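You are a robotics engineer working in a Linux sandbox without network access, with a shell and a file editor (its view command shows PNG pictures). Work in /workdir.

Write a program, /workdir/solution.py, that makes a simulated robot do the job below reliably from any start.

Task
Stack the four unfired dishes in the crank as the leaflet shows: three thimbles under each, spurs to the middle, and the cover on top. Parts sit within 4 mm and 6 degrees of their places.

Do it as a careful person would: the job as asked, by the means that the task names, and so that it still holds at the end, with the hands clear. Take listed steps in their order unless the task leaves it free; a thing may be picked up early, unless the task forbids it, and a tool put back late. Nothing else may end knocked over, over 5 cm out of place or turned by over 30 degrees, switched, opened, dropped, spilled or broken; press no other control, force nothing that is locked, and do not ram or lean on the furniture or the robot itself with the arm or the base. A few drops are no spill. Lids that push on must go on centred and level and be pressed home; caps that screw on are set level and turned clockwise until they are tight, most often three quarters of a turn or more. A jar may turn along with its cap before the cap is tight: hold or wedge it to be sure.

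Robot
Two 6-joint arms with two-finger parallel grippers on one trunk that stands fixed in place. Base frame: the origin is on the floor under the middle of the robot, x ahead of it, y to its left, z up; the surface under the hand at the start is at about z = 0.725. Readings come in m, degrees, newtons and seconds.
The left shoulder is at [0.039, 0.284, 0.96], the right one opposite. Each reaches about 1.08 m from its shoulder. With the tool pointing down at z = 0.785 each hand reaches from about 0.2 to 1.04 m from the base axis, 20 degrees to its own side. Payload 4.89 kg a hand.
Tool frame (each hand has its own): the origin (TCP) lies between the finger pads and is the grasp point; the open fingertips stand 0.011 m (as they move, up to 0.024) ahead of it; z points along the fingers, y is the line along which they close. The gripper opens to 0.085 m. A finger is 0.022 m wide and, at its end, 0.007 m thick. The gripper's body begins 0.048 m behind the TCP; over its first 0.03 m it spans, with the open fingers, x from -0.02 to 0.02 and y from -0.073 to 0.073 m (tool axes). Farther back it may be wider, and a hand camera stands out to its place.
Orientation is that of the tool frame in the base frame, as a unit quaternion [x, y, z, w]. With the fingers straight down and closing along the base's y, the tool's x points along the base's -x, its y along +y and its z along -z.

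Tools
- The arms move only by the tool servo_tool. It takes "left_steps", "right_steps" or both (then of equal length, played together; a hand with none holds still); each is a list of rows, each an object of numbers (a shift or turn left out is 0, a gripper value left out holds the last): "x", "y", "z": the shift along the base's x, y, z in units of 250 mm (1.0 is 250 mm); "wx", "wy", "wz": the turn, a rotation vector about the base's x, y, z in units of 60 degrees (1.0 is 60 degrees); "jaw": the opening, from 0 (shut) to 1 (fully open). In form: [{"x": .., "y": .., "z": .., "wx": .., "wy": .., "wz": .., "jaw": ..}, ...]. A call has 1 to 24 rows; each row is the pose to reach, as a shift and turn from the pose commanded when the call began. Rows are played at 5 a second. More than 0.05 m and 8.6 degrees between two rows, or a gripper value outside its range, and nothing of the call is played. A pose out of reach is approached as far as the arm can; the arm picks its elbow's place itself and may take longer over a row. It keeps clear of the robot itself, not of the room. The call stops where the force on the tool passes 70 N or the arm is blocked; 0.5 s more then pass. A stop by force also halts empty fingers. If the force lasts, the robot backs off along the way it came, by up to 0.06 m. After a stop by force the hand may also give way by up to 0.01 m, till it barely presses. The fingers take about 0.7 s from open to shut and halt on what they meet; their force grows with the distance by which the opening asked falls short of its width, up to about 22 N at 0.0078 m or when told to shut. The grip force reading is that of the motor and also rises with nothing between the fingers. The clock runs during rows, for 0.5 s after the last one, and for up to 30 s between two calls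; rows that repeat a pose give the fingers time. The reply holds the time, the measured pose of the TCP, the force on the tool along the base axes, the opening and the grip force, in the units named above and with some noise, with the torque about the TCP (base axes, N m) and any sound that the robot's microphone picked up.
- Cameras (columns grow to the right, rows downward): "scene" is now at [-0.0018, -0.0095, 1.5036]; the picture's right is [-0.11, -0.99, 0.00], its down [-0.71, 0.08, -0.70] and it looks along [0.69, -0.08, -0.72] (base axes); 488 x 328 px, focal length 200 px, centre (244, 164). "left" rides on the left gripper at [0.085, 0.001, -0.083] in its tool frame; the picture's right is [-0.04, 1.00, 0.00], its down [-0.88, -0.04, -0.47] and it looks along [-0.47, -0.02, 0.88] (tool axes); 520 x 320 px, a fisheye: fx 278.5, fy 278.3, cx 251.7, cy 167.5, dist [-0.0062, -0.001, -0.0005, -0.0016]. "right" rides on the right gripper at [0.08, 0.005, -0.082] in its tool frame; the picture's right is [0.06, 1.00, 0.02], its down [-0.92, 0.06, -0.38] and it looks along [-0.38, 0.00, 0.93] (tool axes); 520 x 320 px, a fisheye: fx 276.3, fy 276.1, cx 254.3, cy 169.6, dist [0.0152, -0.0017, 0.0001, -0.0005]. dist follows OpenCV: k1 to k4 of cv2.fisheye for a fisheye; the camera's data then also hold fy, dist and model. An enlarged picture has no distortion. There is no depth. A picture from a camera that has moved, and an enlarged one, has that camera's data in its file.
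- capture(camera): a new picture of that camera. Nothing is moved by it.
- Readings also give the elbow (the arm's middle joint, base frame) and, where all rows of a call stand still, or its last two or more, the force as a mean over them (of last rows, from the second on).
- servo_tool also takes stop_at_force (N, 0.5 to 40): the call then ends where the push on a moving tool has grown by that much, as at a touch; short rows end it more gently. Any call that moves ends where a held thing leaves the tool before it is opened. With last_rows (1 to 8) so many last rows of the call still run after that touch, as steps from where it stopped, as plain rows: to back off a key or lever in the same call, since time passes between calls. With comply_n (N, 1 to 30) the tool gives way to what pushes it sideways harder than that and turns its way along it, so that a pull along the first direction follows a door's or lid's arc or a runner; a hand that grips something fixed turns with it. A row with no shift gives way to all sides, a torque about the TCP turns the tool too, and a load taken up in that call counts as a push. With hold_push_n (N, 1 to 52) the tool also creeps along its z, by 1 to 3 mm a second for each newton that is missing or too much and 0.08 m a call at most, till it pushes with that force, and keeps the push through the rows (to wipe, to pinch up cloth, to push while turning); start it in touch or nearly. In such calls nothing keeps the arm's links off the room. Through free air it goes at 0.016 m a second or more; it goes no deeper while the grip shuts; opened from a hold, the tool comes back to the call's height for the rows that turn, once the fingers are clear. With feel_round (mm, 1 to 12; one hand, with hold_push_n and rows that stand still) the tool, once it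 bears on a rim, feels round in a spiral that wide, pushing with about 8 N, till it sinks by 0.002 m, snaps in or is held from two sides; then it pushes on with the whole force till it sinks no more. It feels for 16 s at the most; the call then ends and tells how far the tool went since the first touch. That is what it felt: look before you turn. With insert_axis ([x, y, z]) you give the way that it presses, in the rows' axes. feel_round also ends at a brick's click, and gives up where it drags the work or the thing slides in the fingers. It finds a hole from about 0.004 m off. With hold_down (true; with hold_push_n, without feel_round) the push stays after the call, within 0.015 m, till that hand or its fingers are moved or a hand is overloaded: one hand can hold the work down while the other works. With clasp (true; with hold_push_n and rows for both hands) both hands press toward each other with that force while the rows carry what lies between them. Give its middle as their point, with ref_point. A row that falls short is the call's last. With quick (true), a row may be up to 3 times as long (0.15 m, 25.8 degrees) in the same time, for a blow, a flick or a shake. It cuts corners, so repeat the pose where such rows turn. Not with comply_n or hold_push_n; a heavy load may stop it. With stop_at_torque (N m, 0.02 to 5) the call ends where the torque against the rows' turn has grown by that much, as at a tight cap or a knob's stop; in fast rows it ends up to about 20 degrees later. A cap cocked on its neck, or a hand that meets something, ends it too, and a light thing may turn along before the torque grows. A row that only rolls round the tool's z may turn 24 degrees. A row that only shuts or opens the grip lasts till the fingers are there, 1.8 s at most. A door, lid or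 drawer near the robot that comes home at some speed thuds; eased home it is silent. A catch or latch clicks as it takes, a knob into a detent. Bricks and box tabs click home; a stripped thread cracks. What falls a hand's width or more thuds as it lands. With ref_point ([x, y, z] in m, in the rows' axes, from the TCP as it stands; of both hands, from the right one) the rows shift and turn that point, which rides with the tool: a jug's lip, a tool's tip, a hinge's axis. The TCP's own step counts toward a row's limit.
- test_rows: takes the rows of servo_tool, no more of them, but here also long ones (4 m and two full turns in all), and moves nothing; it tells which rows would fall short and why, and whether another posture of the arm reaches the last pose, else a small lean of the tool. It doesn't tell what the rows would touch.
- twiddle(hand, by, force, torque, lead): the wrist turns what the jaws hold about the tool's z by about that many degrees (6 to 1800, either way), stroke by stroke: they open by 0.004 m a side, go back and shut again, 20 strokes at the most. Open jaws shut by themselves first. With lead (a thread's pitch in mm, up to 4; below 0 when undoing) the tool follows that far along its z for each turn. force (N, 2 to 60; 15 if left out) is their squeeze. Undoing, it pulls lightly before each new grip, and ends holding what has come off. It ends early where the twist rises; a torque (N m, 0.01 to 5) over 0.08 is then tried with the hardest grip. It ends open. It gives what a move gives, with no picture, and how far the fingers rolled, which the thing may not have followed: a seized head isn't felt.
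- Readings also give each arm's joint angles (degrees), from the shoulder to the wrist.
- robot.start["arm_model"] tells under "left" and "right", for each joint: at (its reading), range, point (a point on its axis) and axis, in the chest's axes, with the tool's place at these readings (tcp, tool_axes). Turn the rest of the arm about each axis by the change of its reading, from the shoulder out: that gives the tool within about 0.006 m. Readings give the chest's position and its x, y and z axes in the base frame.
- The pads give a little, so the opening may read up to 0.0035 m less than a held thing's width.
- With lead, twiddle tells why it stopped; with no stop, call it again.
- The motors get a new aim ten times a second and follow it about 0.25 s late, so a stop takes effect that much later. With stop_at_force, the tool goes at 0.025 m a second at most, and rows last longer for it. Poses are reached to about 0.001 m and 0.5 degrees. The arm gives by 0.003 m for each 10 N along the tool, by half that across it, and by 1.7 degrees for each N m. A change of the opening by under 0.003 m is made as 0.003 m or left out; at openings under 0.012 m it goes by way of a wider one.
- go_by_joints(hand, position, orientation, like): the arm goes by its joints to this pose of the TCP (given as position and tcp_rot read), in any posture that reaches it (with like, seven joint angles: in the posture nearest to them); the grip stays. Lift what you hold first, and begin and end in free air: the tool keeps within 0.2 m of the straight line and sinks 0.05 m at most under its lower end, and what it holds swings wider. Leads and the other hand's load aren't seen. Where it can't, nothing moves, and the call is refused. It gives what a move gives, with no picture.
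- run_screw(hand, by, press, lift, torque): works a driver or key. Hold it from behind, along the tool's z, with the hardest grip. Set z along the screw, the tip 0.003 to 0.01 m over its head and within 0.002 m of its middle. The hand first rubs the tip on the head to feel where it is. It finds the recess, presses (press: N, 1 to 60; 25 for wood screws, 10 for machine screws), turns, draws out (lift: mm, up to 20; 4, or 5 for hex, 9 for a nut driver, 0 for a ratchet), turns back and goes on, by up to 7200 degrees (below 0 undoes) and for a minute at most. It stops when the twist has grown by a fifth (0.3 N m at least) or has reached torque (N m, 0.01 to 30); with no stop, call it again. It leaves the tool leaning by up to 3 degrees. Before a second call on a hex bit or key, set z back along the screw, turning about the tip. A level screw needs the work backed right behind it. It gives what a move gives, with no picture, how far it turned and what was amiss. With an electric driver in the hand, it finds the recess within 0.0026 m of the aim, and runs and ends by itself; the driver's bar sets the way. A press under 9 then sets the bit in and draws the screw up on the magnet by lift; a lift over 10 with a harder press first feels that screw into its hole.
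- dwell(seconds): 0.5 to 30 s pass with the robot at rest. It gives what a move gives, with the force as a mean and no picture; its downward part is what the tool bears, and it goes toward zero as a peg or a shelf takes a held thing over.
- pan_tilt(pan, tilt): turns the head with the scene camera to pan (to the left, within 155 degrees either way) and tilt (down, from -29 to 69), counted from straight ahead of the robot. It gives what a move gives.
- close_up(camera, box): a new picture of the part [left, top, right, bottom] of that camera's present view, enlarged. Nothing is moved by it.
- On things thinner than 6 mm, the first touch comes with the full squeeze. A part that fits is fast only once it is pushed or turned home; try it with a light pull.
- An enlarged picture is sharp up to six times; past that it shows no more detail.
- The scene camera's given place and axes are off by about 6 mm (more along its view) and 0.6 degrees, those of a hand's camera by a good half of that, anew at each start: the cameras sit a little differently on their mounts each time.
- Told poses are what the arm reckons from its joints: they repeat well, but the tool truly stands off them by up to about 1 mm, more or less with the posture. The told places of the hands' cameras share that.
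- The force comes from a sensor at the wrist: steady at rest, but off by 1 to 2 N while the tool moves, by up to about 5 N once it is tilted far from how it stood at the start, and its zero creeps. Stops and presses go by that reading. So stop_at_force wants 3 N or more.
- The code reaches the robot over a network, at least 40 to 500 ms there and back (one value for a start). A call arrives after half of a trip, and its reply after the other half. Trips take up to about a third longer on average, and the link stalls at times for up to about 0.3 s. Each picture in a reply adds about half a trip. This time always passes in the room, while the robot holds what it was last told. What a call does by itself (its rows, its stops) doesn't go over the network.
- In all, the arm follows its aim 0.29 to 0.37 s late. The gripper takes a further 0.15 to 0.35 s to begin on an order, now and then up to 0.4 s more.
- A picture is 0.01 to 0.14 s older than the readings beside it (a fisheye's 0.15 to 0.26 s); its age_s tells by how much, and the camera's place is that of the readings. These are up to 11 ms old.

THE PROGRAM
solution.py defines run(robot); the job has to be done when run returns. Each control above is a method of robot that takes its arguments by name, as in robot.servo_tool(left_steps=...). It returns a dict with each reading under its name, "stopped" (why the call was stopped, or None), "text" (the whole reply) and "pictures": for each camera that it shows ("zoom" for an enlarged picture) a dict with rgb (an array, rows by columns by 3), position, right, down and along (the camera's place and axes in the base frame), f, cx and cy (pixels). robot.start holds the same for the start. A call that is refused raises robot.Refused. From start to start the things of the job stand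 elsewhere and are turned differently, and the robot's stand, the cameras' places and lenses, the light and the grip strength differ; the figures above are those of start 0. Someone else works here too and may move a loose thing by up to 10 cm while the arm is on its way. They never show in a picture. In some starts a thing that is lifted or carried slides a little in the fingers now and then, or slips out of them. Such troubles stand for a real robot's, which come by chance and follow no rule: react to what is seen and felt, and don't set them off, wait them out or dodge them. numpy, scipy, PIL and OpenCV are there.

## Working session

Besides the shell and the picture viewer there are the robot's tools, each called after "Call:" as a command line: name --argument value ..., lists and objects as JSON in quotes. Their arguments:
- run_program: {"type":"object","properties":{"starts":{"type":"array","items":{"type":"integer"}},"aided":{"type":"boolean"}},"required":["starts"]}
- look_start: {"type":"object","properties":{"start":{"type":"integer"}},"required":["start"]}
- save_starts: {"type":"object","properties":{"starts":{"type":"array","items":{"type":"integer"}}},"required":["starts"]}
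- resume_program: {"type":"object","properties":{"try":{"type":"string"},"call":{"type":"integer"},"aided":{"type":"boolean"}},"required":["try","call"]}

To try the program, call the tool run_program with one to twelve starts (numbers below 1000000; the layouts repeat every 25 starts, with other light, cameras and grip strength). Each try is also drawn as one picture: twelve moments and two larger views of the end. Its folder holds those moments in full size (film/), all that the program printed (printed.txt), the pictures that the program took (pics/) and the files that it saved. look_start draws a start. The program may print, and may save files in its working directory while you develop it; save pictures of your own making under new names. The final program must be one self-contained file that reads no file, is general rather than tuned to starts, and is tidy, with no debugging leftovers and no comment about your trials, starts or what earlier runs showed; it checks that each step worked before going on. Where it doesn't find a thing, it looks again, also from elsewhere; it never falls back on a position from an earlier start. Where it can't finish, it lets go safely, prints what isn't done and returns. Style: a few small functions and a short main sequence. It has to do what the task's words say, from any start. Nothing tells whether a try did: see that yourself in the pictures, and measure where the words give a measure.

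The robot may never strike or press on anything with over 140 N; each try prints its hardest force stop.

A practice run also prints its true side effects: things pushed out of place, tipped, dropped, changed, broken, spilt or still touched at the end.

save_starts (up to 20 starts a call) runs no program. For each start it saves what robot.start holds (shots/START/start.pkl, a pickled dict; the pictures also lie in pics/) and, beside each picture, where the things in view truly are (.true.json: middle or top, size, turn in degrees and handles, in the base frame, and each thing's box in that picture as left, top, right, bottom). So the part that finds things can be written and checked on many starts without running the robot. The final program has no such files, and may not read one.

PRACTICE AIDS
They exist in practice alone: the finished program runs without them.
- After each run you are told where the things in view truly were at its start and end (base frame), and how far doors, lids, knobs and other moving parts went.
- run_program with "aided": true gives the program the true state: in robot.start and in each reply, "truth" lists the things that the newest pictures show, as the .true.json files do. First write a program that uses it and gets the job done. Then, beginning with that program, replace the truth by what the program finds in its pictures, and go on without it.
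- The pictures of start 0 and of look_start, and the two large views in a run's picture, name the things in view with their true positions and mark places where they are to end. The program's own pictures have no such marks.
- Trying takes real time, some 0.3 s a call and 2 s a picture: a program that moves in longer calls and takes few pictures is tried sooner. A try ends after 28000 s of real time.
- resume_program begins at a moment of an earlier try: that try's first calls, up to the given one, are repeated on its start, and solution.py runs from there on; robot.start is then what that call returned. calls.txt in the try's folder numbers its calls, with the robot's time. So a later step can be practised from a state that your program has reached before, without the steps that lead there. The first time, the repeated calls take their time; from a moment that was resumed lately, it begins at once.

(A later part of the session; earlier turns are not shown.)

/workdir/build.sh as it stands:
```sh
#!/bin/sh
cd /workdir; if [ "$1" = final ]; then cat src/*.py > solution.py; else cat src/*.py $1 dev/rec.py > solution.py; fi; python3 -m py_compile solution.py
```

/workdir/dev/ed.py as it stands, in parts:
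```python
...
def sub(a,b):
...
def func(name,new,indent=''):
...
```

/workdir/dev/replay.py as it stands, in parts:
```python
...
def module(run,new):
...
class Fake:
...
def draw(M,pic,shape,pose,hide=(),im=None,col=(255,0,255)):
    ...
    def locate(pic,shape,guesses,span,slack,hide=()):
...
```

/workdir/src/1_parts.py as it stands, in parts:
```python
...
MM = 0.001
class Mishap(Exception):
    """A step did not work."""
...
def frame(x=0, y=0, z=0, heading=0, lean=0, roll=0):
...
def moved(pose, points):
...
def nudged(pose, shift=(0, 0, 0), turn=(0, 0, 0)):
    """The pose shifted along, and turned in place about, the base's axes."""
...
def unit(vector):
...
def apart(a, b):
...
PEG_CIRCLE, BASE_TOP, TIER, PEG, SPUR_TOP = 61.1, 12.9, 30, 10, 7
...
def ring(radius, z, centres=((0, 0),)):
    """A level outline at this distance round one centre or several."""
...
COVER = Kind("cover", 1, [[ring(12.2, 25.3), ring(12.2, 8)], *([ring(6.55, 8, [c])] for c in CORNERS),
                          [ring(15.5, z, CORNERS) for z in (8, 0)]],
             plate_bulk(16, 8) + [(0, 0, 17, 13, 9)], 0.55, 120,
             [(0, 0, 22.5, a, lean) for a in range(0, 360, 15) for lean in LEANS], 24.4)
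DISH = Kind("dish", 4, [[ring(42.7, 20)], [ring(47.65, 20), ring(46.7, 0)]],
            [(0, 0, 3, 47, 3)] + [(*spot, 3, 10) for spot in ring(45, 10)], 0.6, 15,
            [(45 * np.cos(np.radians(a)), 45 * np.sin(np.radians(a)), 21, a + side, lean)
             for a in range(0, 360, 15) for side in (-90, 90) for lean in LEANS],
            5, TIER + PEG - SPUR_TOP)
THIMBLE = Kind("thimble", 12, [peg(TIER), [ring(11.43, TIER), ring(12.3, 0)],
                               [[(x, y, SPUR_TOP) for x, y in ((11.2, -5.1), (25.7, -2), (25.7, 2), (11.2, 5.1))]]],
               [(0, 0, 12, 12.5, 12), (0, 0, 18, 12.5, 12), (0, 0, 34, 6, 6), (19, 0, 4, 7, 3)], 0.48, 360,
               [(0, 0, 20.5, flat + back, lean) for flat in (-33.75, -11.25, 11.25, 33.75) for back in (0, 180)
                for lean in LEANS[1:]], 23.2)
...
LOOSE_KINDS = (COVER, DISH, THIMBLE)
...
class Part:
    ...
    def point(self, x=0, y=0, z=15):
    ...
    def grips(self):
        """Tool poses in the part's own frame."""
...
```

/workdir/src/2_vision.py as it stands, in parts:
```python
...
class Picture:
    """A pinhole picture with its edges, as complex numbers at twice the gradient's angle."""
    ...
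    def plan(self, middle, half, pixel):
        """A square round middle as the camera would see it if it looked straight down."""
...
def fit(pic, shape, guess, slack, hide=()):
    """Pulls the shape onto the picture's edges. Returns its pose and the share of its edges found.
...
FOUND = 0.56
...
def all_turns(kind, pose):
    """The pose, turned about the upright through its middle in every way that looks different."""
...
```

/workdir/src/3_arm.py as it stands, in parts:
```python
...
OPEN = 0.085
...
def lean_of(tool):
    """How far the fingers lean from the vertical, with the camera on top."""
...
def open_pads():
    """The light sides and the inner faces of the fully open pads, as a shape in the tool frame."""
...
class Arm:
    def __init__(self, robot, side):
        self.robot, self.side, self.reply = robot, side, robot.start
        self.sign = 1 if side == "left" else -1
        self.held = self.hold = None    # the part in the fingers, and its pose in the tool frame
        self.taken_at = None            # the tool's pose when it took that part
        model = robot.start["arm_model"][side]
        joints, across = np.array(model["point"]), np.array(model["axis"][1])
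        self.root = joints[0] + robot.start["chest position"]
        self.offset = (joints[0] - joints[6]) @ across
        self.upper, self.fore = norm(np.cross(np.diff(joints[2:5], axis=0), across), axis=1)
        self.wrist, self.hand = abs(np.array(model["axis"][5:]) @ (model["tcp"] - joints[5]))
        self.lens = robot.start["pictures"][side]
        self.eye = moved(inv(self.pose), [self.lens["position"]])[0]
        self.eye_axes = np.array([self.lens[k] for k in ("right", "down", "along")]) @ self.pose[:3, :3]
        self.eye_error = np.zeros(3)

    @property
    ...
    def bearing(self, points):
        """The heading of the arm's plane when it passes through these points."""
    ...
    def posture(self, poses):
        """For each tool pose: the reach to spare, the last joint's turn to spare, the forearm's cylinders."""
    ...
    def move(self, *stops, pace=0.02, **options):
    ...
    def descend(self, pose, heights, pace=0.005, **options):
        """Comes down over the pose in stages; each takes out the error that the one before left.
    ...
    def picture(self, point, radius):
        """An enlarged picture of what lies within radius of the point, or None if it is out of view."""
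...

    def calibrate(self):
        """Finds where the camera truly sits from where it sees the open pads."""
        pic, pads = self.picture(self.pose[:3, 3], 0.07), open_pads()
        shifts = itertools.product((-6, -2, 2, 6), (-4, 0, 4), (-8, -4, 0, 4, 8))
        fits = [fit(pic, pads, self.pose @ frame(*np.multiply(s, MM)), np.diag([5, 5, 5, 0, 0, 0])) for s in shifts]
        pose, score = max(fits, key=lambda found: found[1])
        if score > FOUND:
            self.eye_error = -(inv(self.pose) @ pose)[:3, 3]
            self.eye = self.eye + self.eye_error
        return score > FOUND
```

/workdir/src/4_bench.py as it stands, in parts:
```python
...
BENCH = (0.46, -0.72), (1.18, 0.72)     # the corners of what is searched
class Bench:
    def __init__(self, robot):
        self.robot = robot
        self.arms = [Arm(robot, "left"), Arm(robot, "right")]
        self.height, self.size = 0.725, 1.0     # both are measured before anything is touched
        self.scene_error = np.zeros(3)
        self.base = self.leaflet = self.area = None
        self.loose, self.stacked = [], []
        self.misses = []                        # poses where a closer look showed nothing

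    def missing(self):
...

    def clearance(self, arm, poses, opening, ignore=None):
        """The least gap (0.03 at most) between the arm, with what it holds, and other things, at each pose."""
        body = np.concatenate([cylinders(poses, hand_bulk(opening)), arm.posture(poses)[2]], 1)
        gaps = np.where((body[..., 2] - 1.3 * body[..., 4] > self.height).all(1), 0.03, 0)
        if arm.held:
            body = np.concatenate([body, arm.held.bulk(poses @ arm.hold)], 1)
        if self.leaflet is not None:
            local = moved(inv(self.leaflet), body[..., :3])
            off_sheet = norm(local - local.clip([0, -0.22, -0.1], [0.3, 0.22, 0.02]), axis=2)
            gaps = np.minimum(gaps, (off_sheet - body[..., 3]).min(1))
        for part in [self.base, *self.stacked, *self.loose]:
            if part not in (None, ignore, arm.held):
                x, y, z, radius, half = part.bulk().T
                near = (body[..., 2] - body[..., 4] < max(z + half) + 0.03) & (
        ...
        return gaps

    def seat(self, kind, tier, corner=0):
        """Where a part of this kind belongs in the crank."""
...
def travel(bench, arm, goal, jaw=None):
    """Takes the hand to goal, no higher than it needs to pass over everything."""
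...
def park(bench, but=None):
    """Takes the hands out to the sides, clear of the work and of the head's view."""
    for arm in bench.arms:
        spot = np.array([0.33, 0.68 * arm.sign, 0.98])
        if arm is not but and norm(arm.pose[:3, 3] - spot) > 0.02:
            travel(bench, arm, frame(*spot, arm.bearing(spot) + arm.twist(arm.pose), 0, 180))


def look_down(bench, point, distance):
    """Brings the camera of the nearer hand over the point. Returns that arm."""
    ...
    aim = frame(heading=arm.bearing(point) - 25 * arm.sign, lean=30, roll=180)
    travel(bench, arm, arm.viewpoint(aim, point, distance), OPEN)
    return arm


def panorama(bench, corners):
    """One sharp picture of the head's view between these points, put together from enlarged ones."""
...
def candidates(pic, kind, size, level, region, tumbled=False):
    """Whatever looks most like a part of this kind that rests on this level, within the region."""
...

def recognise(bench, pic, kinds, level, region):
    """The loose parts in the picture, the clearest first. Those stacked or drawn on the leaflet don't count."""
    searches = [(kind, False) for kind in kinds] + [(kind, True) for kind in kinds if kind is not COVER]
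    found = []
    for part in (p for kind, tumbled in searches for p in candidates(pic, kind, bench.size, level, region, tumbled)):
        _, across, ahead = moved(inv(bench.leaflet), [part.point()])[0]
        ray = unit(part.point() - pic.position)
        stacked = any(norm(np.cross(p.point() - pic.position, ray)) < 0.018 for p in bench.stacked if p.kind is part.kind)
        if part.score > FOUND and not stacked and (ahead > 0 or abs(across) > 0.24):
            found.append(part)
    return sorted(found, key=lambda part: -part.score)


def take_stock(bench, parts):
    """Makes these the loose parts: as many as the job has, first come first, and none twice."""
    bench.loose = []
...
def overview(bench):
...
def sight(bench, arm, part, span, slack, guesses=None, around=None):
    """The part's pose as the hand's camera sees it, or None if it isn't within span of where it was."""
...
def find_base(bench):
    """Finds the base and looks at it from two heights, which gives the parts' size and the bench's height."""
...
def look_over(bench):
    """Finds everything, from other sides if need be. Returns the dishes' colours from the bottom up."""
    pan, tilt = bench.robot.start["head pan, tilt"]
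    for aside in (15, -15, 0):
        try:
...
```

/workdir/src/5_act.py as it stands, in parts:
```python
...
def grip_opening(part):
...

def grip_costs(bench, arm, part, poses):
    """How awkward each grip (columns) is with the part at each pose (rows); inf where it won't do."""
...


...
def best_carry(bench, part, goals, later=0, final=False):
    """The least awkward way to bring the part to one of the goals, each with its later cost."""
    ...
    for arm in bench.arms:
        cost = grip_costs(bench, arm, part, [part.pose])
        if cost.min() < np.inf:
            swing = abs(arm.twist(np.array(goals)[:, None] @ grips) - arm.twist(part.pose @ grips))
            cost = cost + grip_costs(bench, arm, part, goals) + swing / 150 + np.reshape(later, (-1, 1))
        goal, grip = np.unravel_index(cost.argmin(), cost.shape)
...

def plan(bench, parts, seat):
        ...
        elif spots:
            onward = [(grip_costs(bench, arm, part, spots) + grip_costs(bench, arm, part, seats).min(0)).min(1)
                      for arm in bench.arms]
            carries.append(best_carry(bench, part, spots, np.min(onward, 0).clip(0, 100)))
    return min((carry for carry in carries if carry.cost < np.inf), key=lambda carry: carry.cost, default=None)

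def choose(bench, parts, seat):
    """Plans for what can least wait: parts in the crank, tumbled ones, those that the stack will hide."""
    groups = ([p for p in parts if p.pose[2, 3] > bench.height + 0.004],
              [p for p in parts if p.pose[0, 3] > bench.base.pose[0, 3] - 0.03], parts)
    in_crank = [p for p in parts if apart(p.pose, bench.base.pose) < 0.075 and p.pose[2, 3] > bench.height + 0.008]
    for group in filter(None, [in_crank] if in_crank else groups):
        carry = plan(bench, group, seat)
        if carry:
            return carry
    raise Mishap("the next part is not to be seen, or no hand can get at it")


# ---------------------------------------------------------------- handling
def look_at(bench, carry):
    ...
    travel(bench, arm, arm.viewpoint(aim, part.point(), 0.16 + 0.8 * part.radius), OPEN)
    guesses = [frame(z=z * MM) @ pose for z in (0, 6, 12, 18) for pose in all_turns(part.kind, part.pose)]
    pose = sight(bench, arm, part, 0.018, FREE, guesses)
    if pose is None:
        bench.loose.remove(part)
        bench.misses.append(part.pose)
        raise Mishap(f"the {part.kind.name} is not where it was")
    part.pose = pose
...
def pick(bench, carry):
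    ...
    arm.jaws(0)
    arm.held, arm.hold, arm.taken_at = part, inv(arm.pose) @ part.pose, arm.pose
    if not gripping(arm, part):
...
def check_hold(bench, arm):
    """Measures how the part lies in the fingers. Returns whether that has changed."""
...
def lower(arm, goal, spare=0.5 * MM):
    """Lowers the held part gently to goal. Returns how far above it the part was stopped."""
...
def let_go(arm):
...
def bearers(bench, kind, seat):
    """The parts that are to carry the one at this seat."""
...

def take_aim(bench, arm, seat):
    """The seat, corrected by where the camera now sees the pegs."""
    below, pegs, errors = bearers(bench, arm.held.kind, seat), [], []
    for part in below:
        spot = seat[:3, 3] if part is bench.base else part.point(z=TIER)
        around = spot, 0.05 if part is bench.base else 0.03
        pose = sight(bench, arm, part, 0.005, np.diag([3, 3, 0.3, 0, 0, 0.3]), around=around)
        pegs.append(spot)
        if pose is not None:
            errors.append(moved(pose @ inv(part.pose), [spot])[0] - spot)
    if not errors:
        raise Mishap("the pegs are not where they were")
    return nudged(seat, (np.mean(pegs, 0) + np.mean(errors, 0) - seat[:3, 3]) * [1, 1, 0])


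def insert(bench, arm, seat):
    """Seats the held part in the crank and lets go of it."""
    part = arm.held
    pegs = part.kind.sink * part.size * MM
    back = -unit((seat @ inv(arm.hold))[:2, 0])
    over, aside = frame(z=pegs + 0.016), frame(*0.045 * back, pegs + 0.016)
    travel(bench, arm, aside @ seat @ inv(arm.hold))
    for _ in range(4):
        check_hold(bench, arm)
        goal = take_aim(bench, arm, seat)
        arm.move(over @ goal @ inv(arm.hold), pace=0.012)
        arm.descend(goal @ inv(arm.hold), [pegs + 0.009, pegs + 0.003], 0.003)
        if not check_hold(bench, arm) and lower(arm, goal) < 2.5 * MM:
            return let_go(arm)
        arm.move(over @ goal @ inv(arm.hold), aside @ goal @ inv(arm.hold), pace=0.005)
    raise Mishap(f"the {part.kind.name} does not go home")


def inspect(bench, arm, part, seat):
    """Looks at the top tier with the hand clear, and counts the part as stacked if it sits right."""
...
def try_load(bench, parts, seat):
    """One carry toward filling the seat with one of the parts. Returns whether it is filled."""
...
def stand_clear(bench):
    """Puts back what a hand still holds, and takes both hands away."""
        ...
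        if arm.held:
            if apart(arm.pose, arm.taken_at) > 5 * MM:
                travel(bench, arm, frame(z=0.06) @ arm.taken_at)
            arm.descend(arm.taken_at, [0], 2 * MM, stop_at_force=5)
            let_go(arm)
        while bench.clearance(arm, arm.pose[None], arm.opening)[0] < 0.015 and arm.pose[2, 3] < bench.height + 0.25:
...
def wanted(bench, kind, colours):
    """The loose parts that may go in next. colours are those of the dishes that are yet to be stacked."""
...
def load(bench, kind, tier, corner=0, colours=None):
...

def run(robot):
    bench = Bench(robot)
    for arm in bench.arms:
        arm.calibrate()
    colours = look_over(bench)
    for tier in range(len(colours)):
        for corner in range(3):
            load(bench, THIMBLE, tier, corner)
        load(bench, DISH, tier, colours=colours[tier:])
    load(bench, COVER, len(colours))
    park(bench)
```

View /workdir/v/d.png

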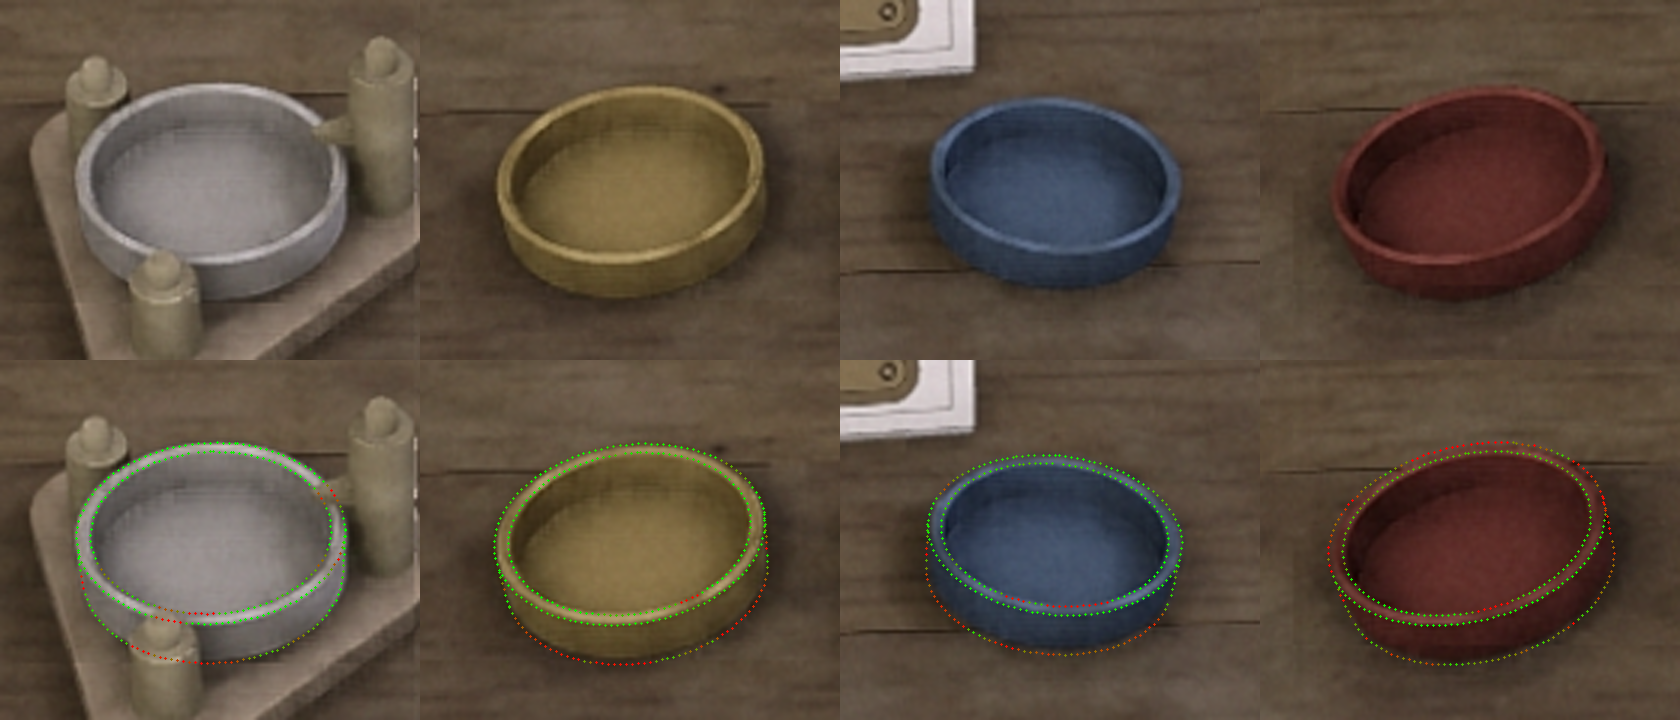

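View /workdir/v/sv_250.png

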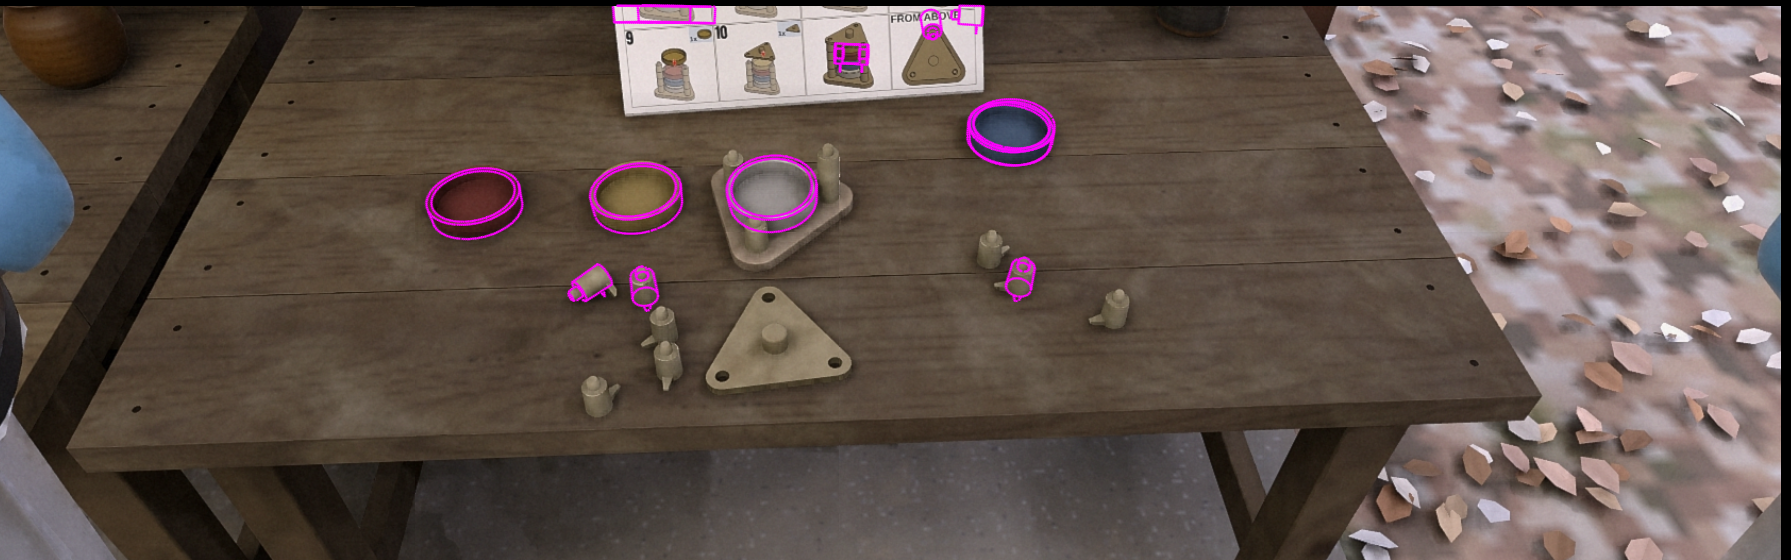

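```bash
cd /workdir && grep -E "dish" v/log/018_start0.txt | grep -E "look_at|pick" | head; cat > /tmp/d2.py <<'E'
import sys,pickle
sys.path.insert(0,'dev')
from replay import *
M=module(None,True)
tiles=[]
for c in pickle.load(open('v/cases/018_start0.pkl','rb')):
    if c['kind']=='dish' and c['who'] in('look_at','pick') and len(tiles)<6:
        pic=M.Picture(np.array(Image.open(c['file']).convert('RGB')),*c['cam'])
        sh=M.Part(M.DISH,None,c['size']).shape
        p,s=M.locate(pic,sh,*c['args'][1:]); print(c['call'],s)
        tiles.append(cv2.resize(draw(M,pic,sh,p,c['args'][4]),(520,520)))
Image.fromarray(np.vstack([np.hstack(tiles[:3]),np.hstack(tiles[3:])])).save('v/d.png')
E
python3 /tmp/d2.py
```

```text
#108 look_at dish r s=0.98 [ 856.4 -266.9  723.9] -1.2 d [0.4 1.8 0.1] [0.  0.  0.1]
#110 pick dish r s=0.96 [ 856.4 -266.7  723.9] -0.4 d [-0.   0.2  0.1] [0.  0.  0.8]
#132 look_at dish r s=0.98 [ 875.4 -298.1  723.7] 0.4 d [ 0.1  2.  -0. ] [0.  0.  0.8]
#134 pick dish r s=0.98 [ 875.3 -298.6  723.8] 0.2 d [-0.1 -0.5  0.2] [ 0.   0.  -0.2]
#232 look_at dish l s=0.97 [775.5 130.1 724.1] 0.9 d [-0.5  0.5  0. ] [0.  0.  0.6]
#234 pick dish l s=0.94 [775.8 129.9 724.4] 0.0 d [ 0.2 -0.2  0.3] [ 0.   0.  -0.9]
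#385 look_at dish l s=0.98 [984.9 310.6 724.2] 0.5 d [ 0.1 -0.5  0.5] [0.  0.  0.1]
#387 pick dish l s=0.96 [985.  310.5 724.1] 0.3 d [ 0.  -0.1 -0.1] [ 0.   0.  -0.2]
#527 look_at dish r s=0.99 [ 871.9 -412.7  723.9] 0.6 d [0.1 2.6 0.2] [0.  0.  0.4]
#529 pick dish r s=0.98 [ 871.7 -413.   723.7] 0.3 d [-0.2 -0.3 -0.2] [ 0.   0.  -0.3]
108 0.9823402323460246
110 0.9608860603908469
132 0.9819328731019009
134 0.9789737853761612
232 0.96809350890809
234 0.9360827646112758
```

View /workdir/v/d.png

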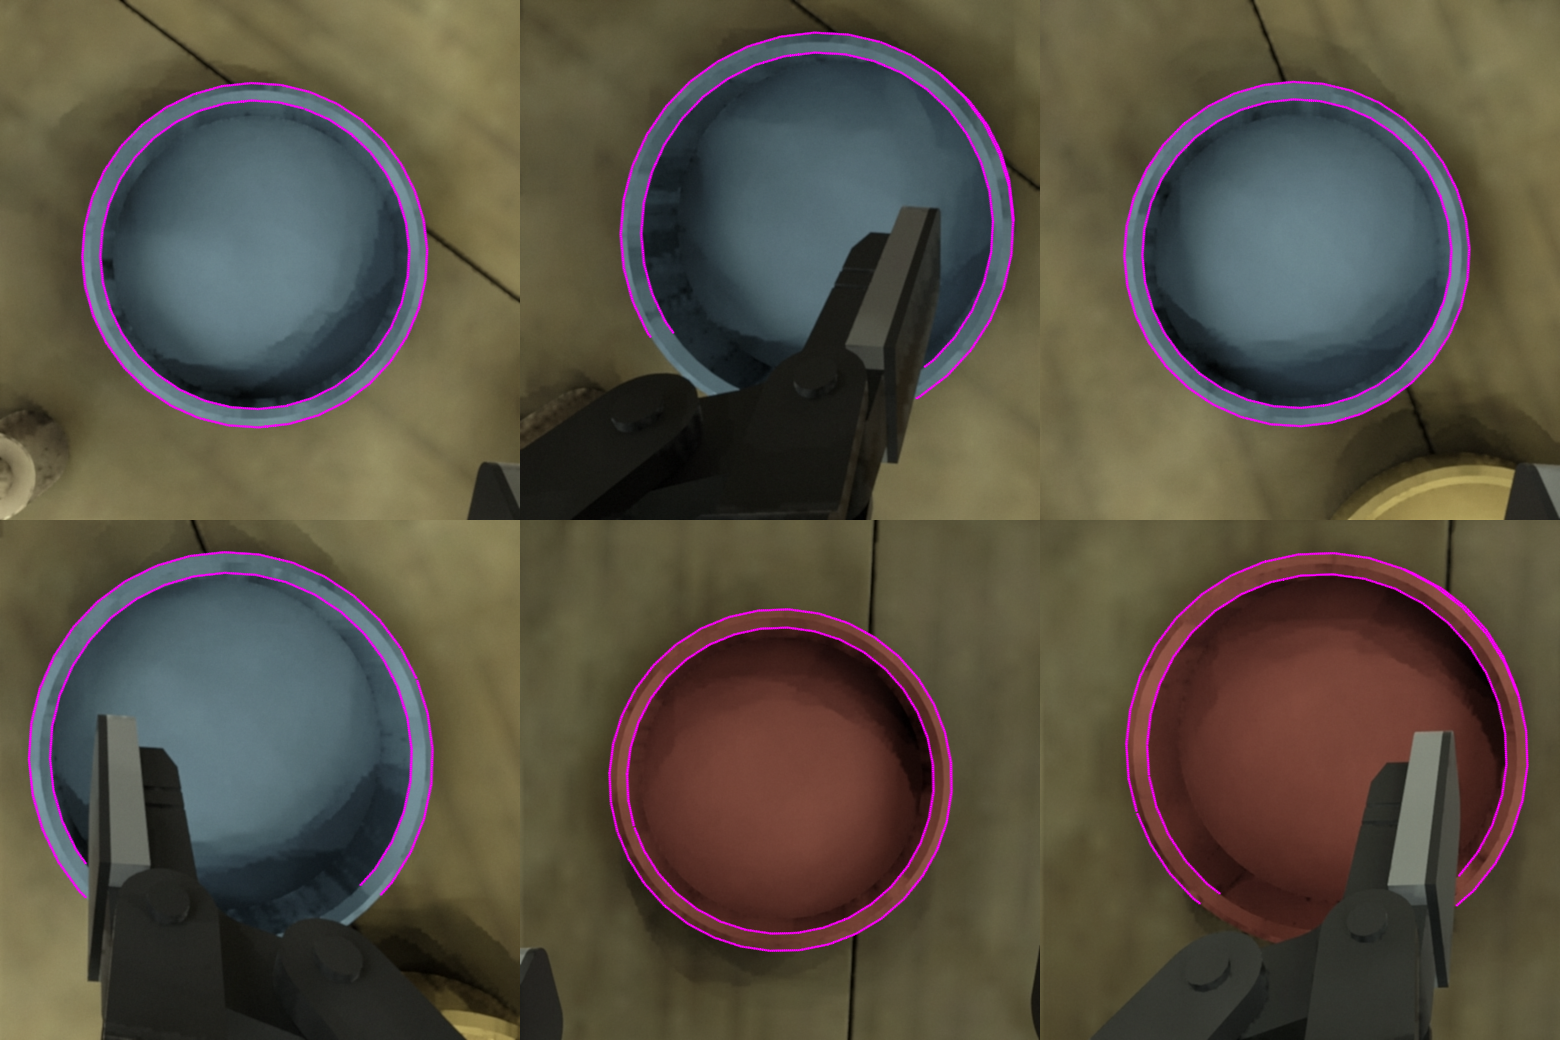

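```bash
cd /workdir && cat > /tmp/d3.py <<'E'
import sys,pickle
sys.path.insert(0,'dev')
from replay import *
M=module(None,True)
np.set_printoptions(precision=2)
data=[]
for run in ('018_start8','018_start0'):
    R=Fake(run)
    R.i=min(i for i in range(len(R.log)) if R.log[i][0]=='capture'); b=M.Bench(R)
    pic=M.panorama(b,[(x,y,0.72) for x in (0.46,1.18) for y in (-0.72,0.72)]); truth=R.start['truth']
    tb=[t for t in truth if 'base' in t['name']][0]; size=tb['size'][0]/0.1595; h=tb['foot_top_z'][0]; im=None
    ps=sorted(M.candidates(pic,M.DISH,size,h,M.BENCH),key=lambda p:-p.score)[:4]
    data+=[(pic,p) for p in ps]; print(size,h,[t for t in truth if 'dish' in t['name']][0])
for zi,zo in ((20,20),(19.5,19.5),(19,19)):
  for r,z in ((46.7,0),(45,0),(43.5,0),(42,0),(46.7,2),(46.7,3),(46.7,4),(45.5,2),(44.5,2),(45.5,3.5)):
    M.DISH.solids=[[M.ring(42.7,zi)],[M.ring(47.65,zo),M.ring(r,z)]]
    s=np.array([M.locate(pic,p.shape,[p.pose],0.004,M.RESTING)[1] for pic,p in data])
    print(zi,zo,r,z,s,'%.3f'%s.mean())
E
python3 /tmp/d3.py
```

```text
0.9717868338557993 0.717 {'name': 'unfired dish', 'centre': [0.864, -0.3, 0.726], 'size': [0.092, 0.092, 0.02], 'yaw': -91.0, 'tilt': 0, 'foot_top_z': [0.717, 0.736]}
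0.9843260188087775 0.725 {'name': 'unfired dish', 'centre': [0.856, -0.267, 0.735], 'size': [0.094, 0.093, 0.02], 'yaw': 152.0, 'tilt': 0, 'foot_top_z': [0.725, 0.745]}
20 20 46.7 0 [0.77 0.71 0.72 0.63 0.87 0.83 0.81 0.8 ] 0.768
20 20 45 0 [0.87 0.78 0.8  0.68 0.9  0.84 0.85 0.82] 0.818
20 20 43.5 0 [0.87 0.78 0.8  0.65 0.87 0.8  0.82 0.76] 0.794
20 20 42 0 [0.82 0.73 0.74 0.6  0.81 0.78 0.78 0.76] 0.752
20 20 46.7 2 [0.89 0.79 0.8  0.69 0.94 0.86 0.87 0.83] 0.833
20 20 46.7 3 [0.9  0.8  0.82 0.69 0.93 0.85 0.87 0.8 ] 0.832
20 20 46.7 4 [0.9  0.78 0.82 0.65 0.89 0.82 0.84 0.77] 0.807
20 20 45.5 2 [0.91 0.79 0.83 0.67 0.9  0.82 0.86 0.78] 0.819
20 20 44.5 2 [0.87 0.76 0.8  0.62 0.83 0.78 0.8  0.74] 0.775
20 20 45.5 3.5 [0.87 0.76 0.8  0.61 0.81 0.78 0.78 0.74] 0.768
19.5 19.5 46.7 0 [0.79 0.74 0.74 0.66 0.9  0.85 0.83 0.81] 0.790
19.5 19.5 45 0 [0.9  0.8  0.82 0.69 0.9  0.83 0.86 0.81] 0.824
19.5 19.5 43.5 0 [0.87 0.77 0.8  0.65 0.85 0.78 0.81 0.75] 0.784
19.5 19.5 42 0 [0.8  0.71 0.74 0.59 0.78 0.78 0.77 0.75] 0.740
19.5 19.5 46.7 2 [0.9  0.79 0.82 0.7  0.94 0.86 0.87 0.82] 0.837
19.5 19.5 46.7 3 [0.91 0.79 0.83 0.68 0.91 0.84 0.85 0.78] 0.823
19.5 19.5 46.7 4 [0.89 0.77 0.82 0.64 0.84 0.8  0.8  0.75] 0.790
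19.5 19.5 45.5 2 [0.91 0.79 0.83 0.66 0.87 0.8  0.83 0.75] 0.806
19.5 19.5 44.5 2 [0.85 0.75 0.78 0.6  0.8  0.77 0.77 0.74] 0.758
19.5 19.5 45.5 3.5 [0.84 0.74 0.79 0.6  0.77 0.76 0.75 0.74] 0.748
19 19 46.7 0 [0.84 0.78 0.77 0.69 0.92 0.85 0.85 0.82] 0.814
19 19 45 0 [0.91 0.8  0.84 0.69 0.9  0.82 0.85 0.78] 0.822
19 19 43.5 0 [0.85 0.75 0.79 0.62 0.82 0.78 0.79 0.75] 0.768
19 19 42 0 [0.78 0.71 0.73 0.59 0.77 0.78 0.75 0.76] 0.734
19 19 46.7 2 [0.91 0.8  0.84 0.7  0.93 0.85 0.87 0.8 ] 0.836
19 19 46.7 3 [0.91 0.79 0.84 0.66 0.88 0.82 0.83 0.76] 0.809
19 19 46.7 4 [0.87 0.75 0.81 0.63 0.8  0.77 0.77 0.75] 0.769
19 19 45.5 2 [0.89 0.78 0.83 0.65 0.83 0.78 0.8  0.74] 0.789
19 19 44.5 2 [0.82 0.73 0.77 0.59 0.77 0.77 0.74 0.74] 0.740
19 19 45.5 3.5 [0.8  0.72 0.77 0.59 0.77 0.76 0.74 0.73] 0.736
```

```bash
cd /workdir && cp -r src src_bak19 && cat > /tmp/e.py <<'E'
import sys; sys.path.insert(0,'dev')
from ed import *
sub("ring(46.7, 0)]]","ring(46.7, 2)]]")
sub("self.taken_at = None            # the tool's pose when it took that part","self.origin = None              # where that part was taken from")
sub("        self.eye_error = np.zeros(3)\n","        self.eye_error, self.calibrated = np.zeros(3), False\n")
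func('calibrate','''
    def calibrate(self):
        """Finds where the camera truly sits from where it sees the open pads, unless that is known."""
        if self.calibrated:
            return
        pic, pads = self.picture(self.pose[:3, 3], 0.07), open_pads()
        shifts = np.array(list(itertools.product((-6, -2, 2, 6), (-4, 0, 4), (-8, -4, 0, 4, 8)))) * MM
        fits = [fit(pic, pads, self.pose @ frame(*shift), np.diag([5, 5, 5, 0, 0, 0])) for shift in shifts]
        pose, score = max(fits, key=lambda found: found[1])
        if score > FOUND:
            self.eye_error = -(inv(self.pose) @ pose)[:3, 3]
            self.eye, self.calibrated = self.eye + self.eye_error, True
''','    ')
sub("""        if arm.held:
            body = np.concatenate""","""        if arm.held not in (None, ignore):
            body = np.concatenate""")
sub("""    def clearance(self, arm""",'''    def in_crank(self, parts):
        return [p for p in parts if apart(p.pose, self.base.pose) < 0.075 and p.point()[2] > self.height + 0.02]

    def clearance(self, arm''')
sub("""distance), OPEN)
    return arm""","""distance), OPEN)
    arm.calibrate()
    return arm""")
func('recognise','''
def recognise(bench, pic, kinds, level, region):
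    """The parts in the picture, the clearest first, but for the leaflet's and those known to be in the crank."""
    searches = [(kind, False) for kind in kinds] + [(kind, True) for kind in kinds if kind is not COVER]
    known, found = bench.stacked + bench.in_crank(bench.loose), []
    for kind, tumbled in searches:
        for part in candidates(pic, kind, bench.size, level, region, tumbled):
            _, across, ahead = moved(inv(bench.leaflet), [part.point()])[0]
            ray = unit(part.point() - pic.position)
            new = all(norm(np.cross(p.point() - pic.position, ray)) > 0.018 for p in known if p.kind is kind)
            refuted = any(norm(part.point() - miss) < 0.005 for miss in bench.misses)
            if part.score > FOUND and new and not refuted and (ahead > 0 or abs(across) > 0.24):
                found.append(part)
    return sorted(found, key=lambda part: -part.score)
''')
func('survey','''
def search(bench, x, y, levels):
    """Looks round a spot with a hand's camera for parts that are missing."""
    if bench.missing():
        spot = np.array([x, y, levels[0]])
        pic = look_down(bench, spot, 0.38).picture(spot, 0.2)
        for level in levels if pic else ():
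            region = spot[:2] - 0.18, spot[:2] + 0.18
            take_stock(bench, bench.loose + recognise(bench, pic, bench.missing(), level, region))


def survey(bench):
    """Finds the loose parts. Those that can't be seen now, as behind the stack, stay where last seen."""
    take_stock(bench, recognise(bench, overview(bench), LOOSE_KINDS, bench.height, BENCH) + bench.loose)
    for x, y in itertools.product((0.93, 0.65), (0, -0.3, 0.3)):
        search(bench, x, y, [bench.height])
''')
E
python3 /tmp/e.py
```

```text
(no output)
```

```bash
cd /workdir && cat > /tmp/e.py <<'E'
import sys; sys.path.insert(0,'dev')
from ed import *
func('recognise','''
def recognise(bench, pic, kinds, levels, region, known):
    """The parts in the picture, the clearest first, but for the known ones and the leaflet's drawings."""
    searches = [(kind, False) for kind in kinds] + [(kind, True) for kind in kinds if kind is not COVER]
    found = []
    for (kind, tumbled), level in itertools.product(searches, levels):
        for part in candidates(pic, kind, bench.size, level, region, tumbled):
            _, across, ahead = moved(inv(bench.leaflet), [part.point()])[0]
            ray = unit(part.point() - pic.position)
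            new = all(norm(np.cross(p.point() - pic.position, ray)) > 0.018 for p in known if p.kind is kind)
            refuted = any(norm(part.point() - miss) < 0.005 for miss in bench.misses)
            if part.score > FOUND and new and not refuted and (ahead > 0 or abs(across) > 0.24):
                found.append(part)
    return sorted(found, key=lambda part: -part.score)
''')
func('search','''
def search(bench, x, y, levels):
    """Looks round a spot with a hand's camera, if any part is missing."""
    spot, known = np.array([x, y, levels[0]]), bench.stacked + bench.loose
    pic = bench.missing() and look_down(bench, spot, 0.38).picture(spot, 0.2)
    if pic:
        region = spot[:2] - 0.18, spot[:2] + 0.18
        take_stock(bench, bench.loose + recognise(bench, pic, bench.missing(), levels, region, known))
''')
func('survey','''
def survey(bench):
    """Finds the loose parts. Those that can't be seen now, as behind the stack, stay where last seen."""
    astray = bench.in_crank(bench.loose)
    found = recognise(bench, overview(bench), LOOSE_KINDS, [bench.height], BENCH, bench.stacked + astray)
    take_stock(bench, astray + found + bench.loose)
    for x, y in itertools.product((0.93, 0.65), (0, -0.3, 0.3)):
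        search(bench, x, y, [bench.height])
''')
sub("self.misses = []                        # poses where","self.misses = []                        # points where")
func('grip_costs','''
def grip_costs(bench, arm, part, poses, grips):
    """How awkward each grip (columns) is with the part at each pose (rows); inf where it won't do."""
    tools = (np.array(poses)[:, None] @ grips).reshape(-1, 4, 4)
    reach, turn = np.minimum(arm.posture(tools)[:2], arm.posture(frame(z=0.05) @ tools)[:2])
    usable = (reach > 0.01) & (turn > 7) & (arm.sign * arm.bearing(tools[:, :3, 3]) > -42)
    gap = np.zeros(len(tools))
    gap[usable] = bench.clearance(arm, tools[usable], grip_opening(part), part)
    slant = abs(lean_of(tools) - 25) / 15 + 10 * abs(tools[:, 2, 1])
    cost = 0.02 / gap.clip(MM, 0.02) + 0.05 / reach.clip(MM, 0.06) + slant
    return np.where(gap > 2.5 * MM, cost, np.inf).reshape(len(poses), len(grips))
''')
sub("grip_costs(bench, arm, part, [part.pose])","grip_costs(bench, arm, part, [part.pose], grips)")
sub("grip_costs(bench, arm, part, goals) +","grip_costs(bench, arm, part, goals, grips) +")
sub("""            onward = [(grip_costs(bench, arm, part, spots) + grip_costs(bench, arm, part, seats).min(0)).min(1)
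                      for arm in bench.arms]
            carries.append(best_carry(bench, part, spots, np.min(onward, 0).clip(0, 100)))""",
"""            costs = np.hstack([grip_costs(bench, arm, part, spots + seats, part.grips()) for arm in bench.arms])
            onward = (costs[:len(spots)] + costs[len(spots):].min(0)).min(1)
            carries.append(best_carry(bench, part, spots, onward.clip(0, 100)))""")
func('choose','''
def choose(bench, parts, seat):
    """Plans for what can least wait: parts in the crank, on other parts, or where the stack will hide them."""
    piled = [p for p in parts if any(q.kind is not p.kind and apart(p.pose, q.pose) < 0.05 for q in bench.loose)]
    behind = [p for p in parts if p.pose[0, 3] > bench.base.pose[0, 3] - 0.03]
    astray = bench.in_crank(parts)
    for group in [astray] if astray else [piled, behind, parts]:
        carry = group and plan(bench, group, seat)
        if carry:
            return carry
    raise Mishap("the next part is not to be seen, or no hand can get at it")
''')
sub("""    guesses = [frame(z=z * MM) @ pose for z in (0, 6, 12, 18) for pose in all_turns(part.kind, part.pose)]
""","""    arm.calibrate()
    rises = [z * MM for z in range(-18, 19, 6) if part.pose[2, 3] + z * MM > bench.height - 4 * MM]
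    guesses = [frame(z=rise) @ pose for rise in rises for pose in all_turns(part.kind, part.pose)]
""")
sub("bench.misses.append(part.pose)","bench.misses.append(part.point())")
sub("arm.held, arm.hold, arm.taken_at = part, inv(arm.pose) @ part.pose, arm.pose","arm.held, arm.hold, arm.origin = part, inv(arm.pose) @ pose, pose")
func('take_aim','''
def take_aim(bench, arm, seat):
    """The seat, corrected by where the camera now sees the pegs. None if it sees none."""
    pegs, errors = [], []
    for part in bearers(bench, arm.held.kind, seat):
        spot = seat[:3, 3] if part is bench.base else part.point(z=TIER)
        around = spot, 0.05 if part is bench.base else 0.03
        pose = sight(bench, arm, part, 0.005, np.diag([3, 3, 0.3, 0, 0, 0.3]), around=around)
        pegs.append(spot)
        if pose is not None:
            errors.append(moved(pose @ inv(part.pose), [spot])[0] - spot)
    return nudged(seat, (np.mean(pegs, 0) + np.mean(errors, 0) - seat[:3, 3]) * [1, 1, 0]) if errors else None
''')
func('insert','''
def insert(bench, arm, seat):
    """Seats the held part in the crank and lets go of it."""
    part = arm.held
    pegs = part.kind.sink * part.size * MM
    back, over = -unit((seat @ inv(arm.hold))[:2, 0]), frame(z=pegs + 0.016)
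    for aside in (0.045, 0.055, 0.07, 0.09):
        travel(bench, arm, frame(*aside * back) @ over @ seat @ inv(arm.hold))
        if check_hold(bench, arm) and grip_costs(bench, arm, part, [seat], [inv(arm.hold)]).min() == np.inf:
            raise Mishap(f"the {part.kind.name} has slid too far in the fingers")
        goal = take_aim(bench, arm, seat)
        if goal is not None:
            arm.move(over @ goal @ inv(arm.hold), pace=0.012)
            arm.descend(goal @ inv(arm.hold), [pegs + 0.009, pegs + 0.003], 0.003)
            if not check_hold(bench, arm) and lower(arm, goal) < 2.5 * MM:
                return let_go(arm)
            arm.move(over @ goal @ inv(arm.hold), pace=0.005)
    raise Mishap(f"the {part.kind.name} does not go home")
''')
sub("""            if pose is None:
                raise Mishap("a thimble has left its seat")
            thimble.pose = pose
""","""            thimble.pose = thimble.pose if pose is None else pose
""")
sub("""            if apart(arm.pose, arm.taken_at) > 5 * MM:
                travel(bench, arm, frame(z=0.06) @ arm.taken_at)
            arm.descend(arm.taken_at, [0], 2 * MM, stop_at_force=5)
""","""            if apart(arm.held.pose, arm.origin) > 5 * MM:
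                travel(bench, arm, frame(z=0.05) @ arm.origin @ inv(arm.hold))
            lower(arm, arm.origin)
""")
func('load','''
def recover(bench):
    """Takes the hands away and finds out where everything now is."""
    stand_clear(bench)
    if not bench.stacked:
        find_base(bench)
    floor = bench.seat(THIMBLE, len(bench.stacked) // 4)[2, 3]
    search(bench, *bench.base.pose[:2, 3], [floor + z * MM for z in (-15, SPUR_TOP, TIER)])
    survey(bench)


def load(bench, kind, tier, corner=0, colours=None):
    """Fills one seat of the crank."""
    upset = False
    for _ in range(10):
        try:
            if upset:
                recover(bench)
            if try_load(bench, wanted(bench, kind, colours), bench.seat(kind, tier, corner)):
                return
            upset = False
        except (Mishap, bench.robot.Refused) as trouble:
            print(f"{trouble}; looking again")
            upset = True
    raise Mishap(f"a {kind.name} could not be stacked")


def finish(bench):
    for _ in range(3):
        try:
            return stand_clear(bench)
        except (Mishap, bench.robot.Refused) as trouble:
            print(f"the hands are not clear: {trouble}")
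''')
func('run','''
def run(robot):
    bench = Bench(robot)
    try:
        colours = look_over(bench)
        for tier in range(DISH.count):
            for corner in range(3):
                load(bench, THIMBLE, tier, corner)
            load(bench, DISH, tier, colours=colours[tier:])
        load(bench, COVER, DISH.count)
    except (Mishap, robot.Refused) as trouble:
        done = [part.kind for part in bench.stacked]
        print(f"Not done, {trouble}. Left to stack:", {k.name: k.count - done.count(k) for k in LOOSE_KINDS})
    finish(bench)
''')
sub("""    pan, tilt = bench.robot.start["head pan, tilt"]
""","""    for arm in bench.arms:
        arm.calibrate()
    pan, tilt = bench.robot.start["head pan, tilt"]
""")
E
python3 /tmp/e.py && ./build.sh && python3 dev/ev.py 018_start0 018_start8
```

```text
018_start0 293 thimble check_hold 0.70 [0.14 1.07 5.5  0.44]
018_start0 295 thimble check_hold 0.77 [0.72 1.1  5.   0.29]
018_start0 300 thimble check_hold 0.70 [1.15 1.26 5.1  0.19]
018_start0 490 thimble check_hold 0.64 [1.05 1.55 7.3  0.18]
018_start0 495 thimble check_hold 0.62 [0.72 0.37 7.   1.33]
018_start0 550 thimble inspect 0.76 [0.61 1.61 3.2  0.68]
018_start8 154 thimble check_hold 0.68 [1.17 3.72 0.7  1.46]
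018_start8 159 thimble check_hold 0.67 [1.48 3.18 1.4  1.54]
018_start8 285 thimble check_hold 0.59 [0.87 4.31 0.5  1.64]
018_start8 287 thimble check_hold 0.60 [1.31 3.9  1.5  0.51]
base find_base       4 [0.86 0.87] 
base take_aim        9 [0.92 0.94] 
cover check_hold     2 [0.89 0.9 ] 
cover inspect        1 [0.95 0.95] 
cover look_at        1 [0.93 0.93] 
cover pick           1 [0.91 0.91] 
dish check_hold      10 [0.82 0.87] [0.89 1.42 0.   0.7 ]
dish inspect         5 [0.95 0.96] [0.97 1.67 0.   0.61]
dish look_at         6 [0.97 0.98] [0.58 1.47 0.   0.  ]
dish pick            6 [0.95 0.97] [0.88 1.3  0.   0.  ]
thimble check_hold   54 [0.59 0.76] [1.48 4.31 7.3  1.64]
thimble inspect      49 [0.59 0.76] [1.33 1.91 3.2  0.87]
thimble look_at      25 [0.72 0.83] [1.25 1.67 0.9  0.22]
thimble pick         25 [0.72 0.82] [1.23 1.76 0.9  0.22]
thimble take_aim     29 [0.62 0.74] [1.58 1.86 2.2  0.87]
103.76665759086609
```

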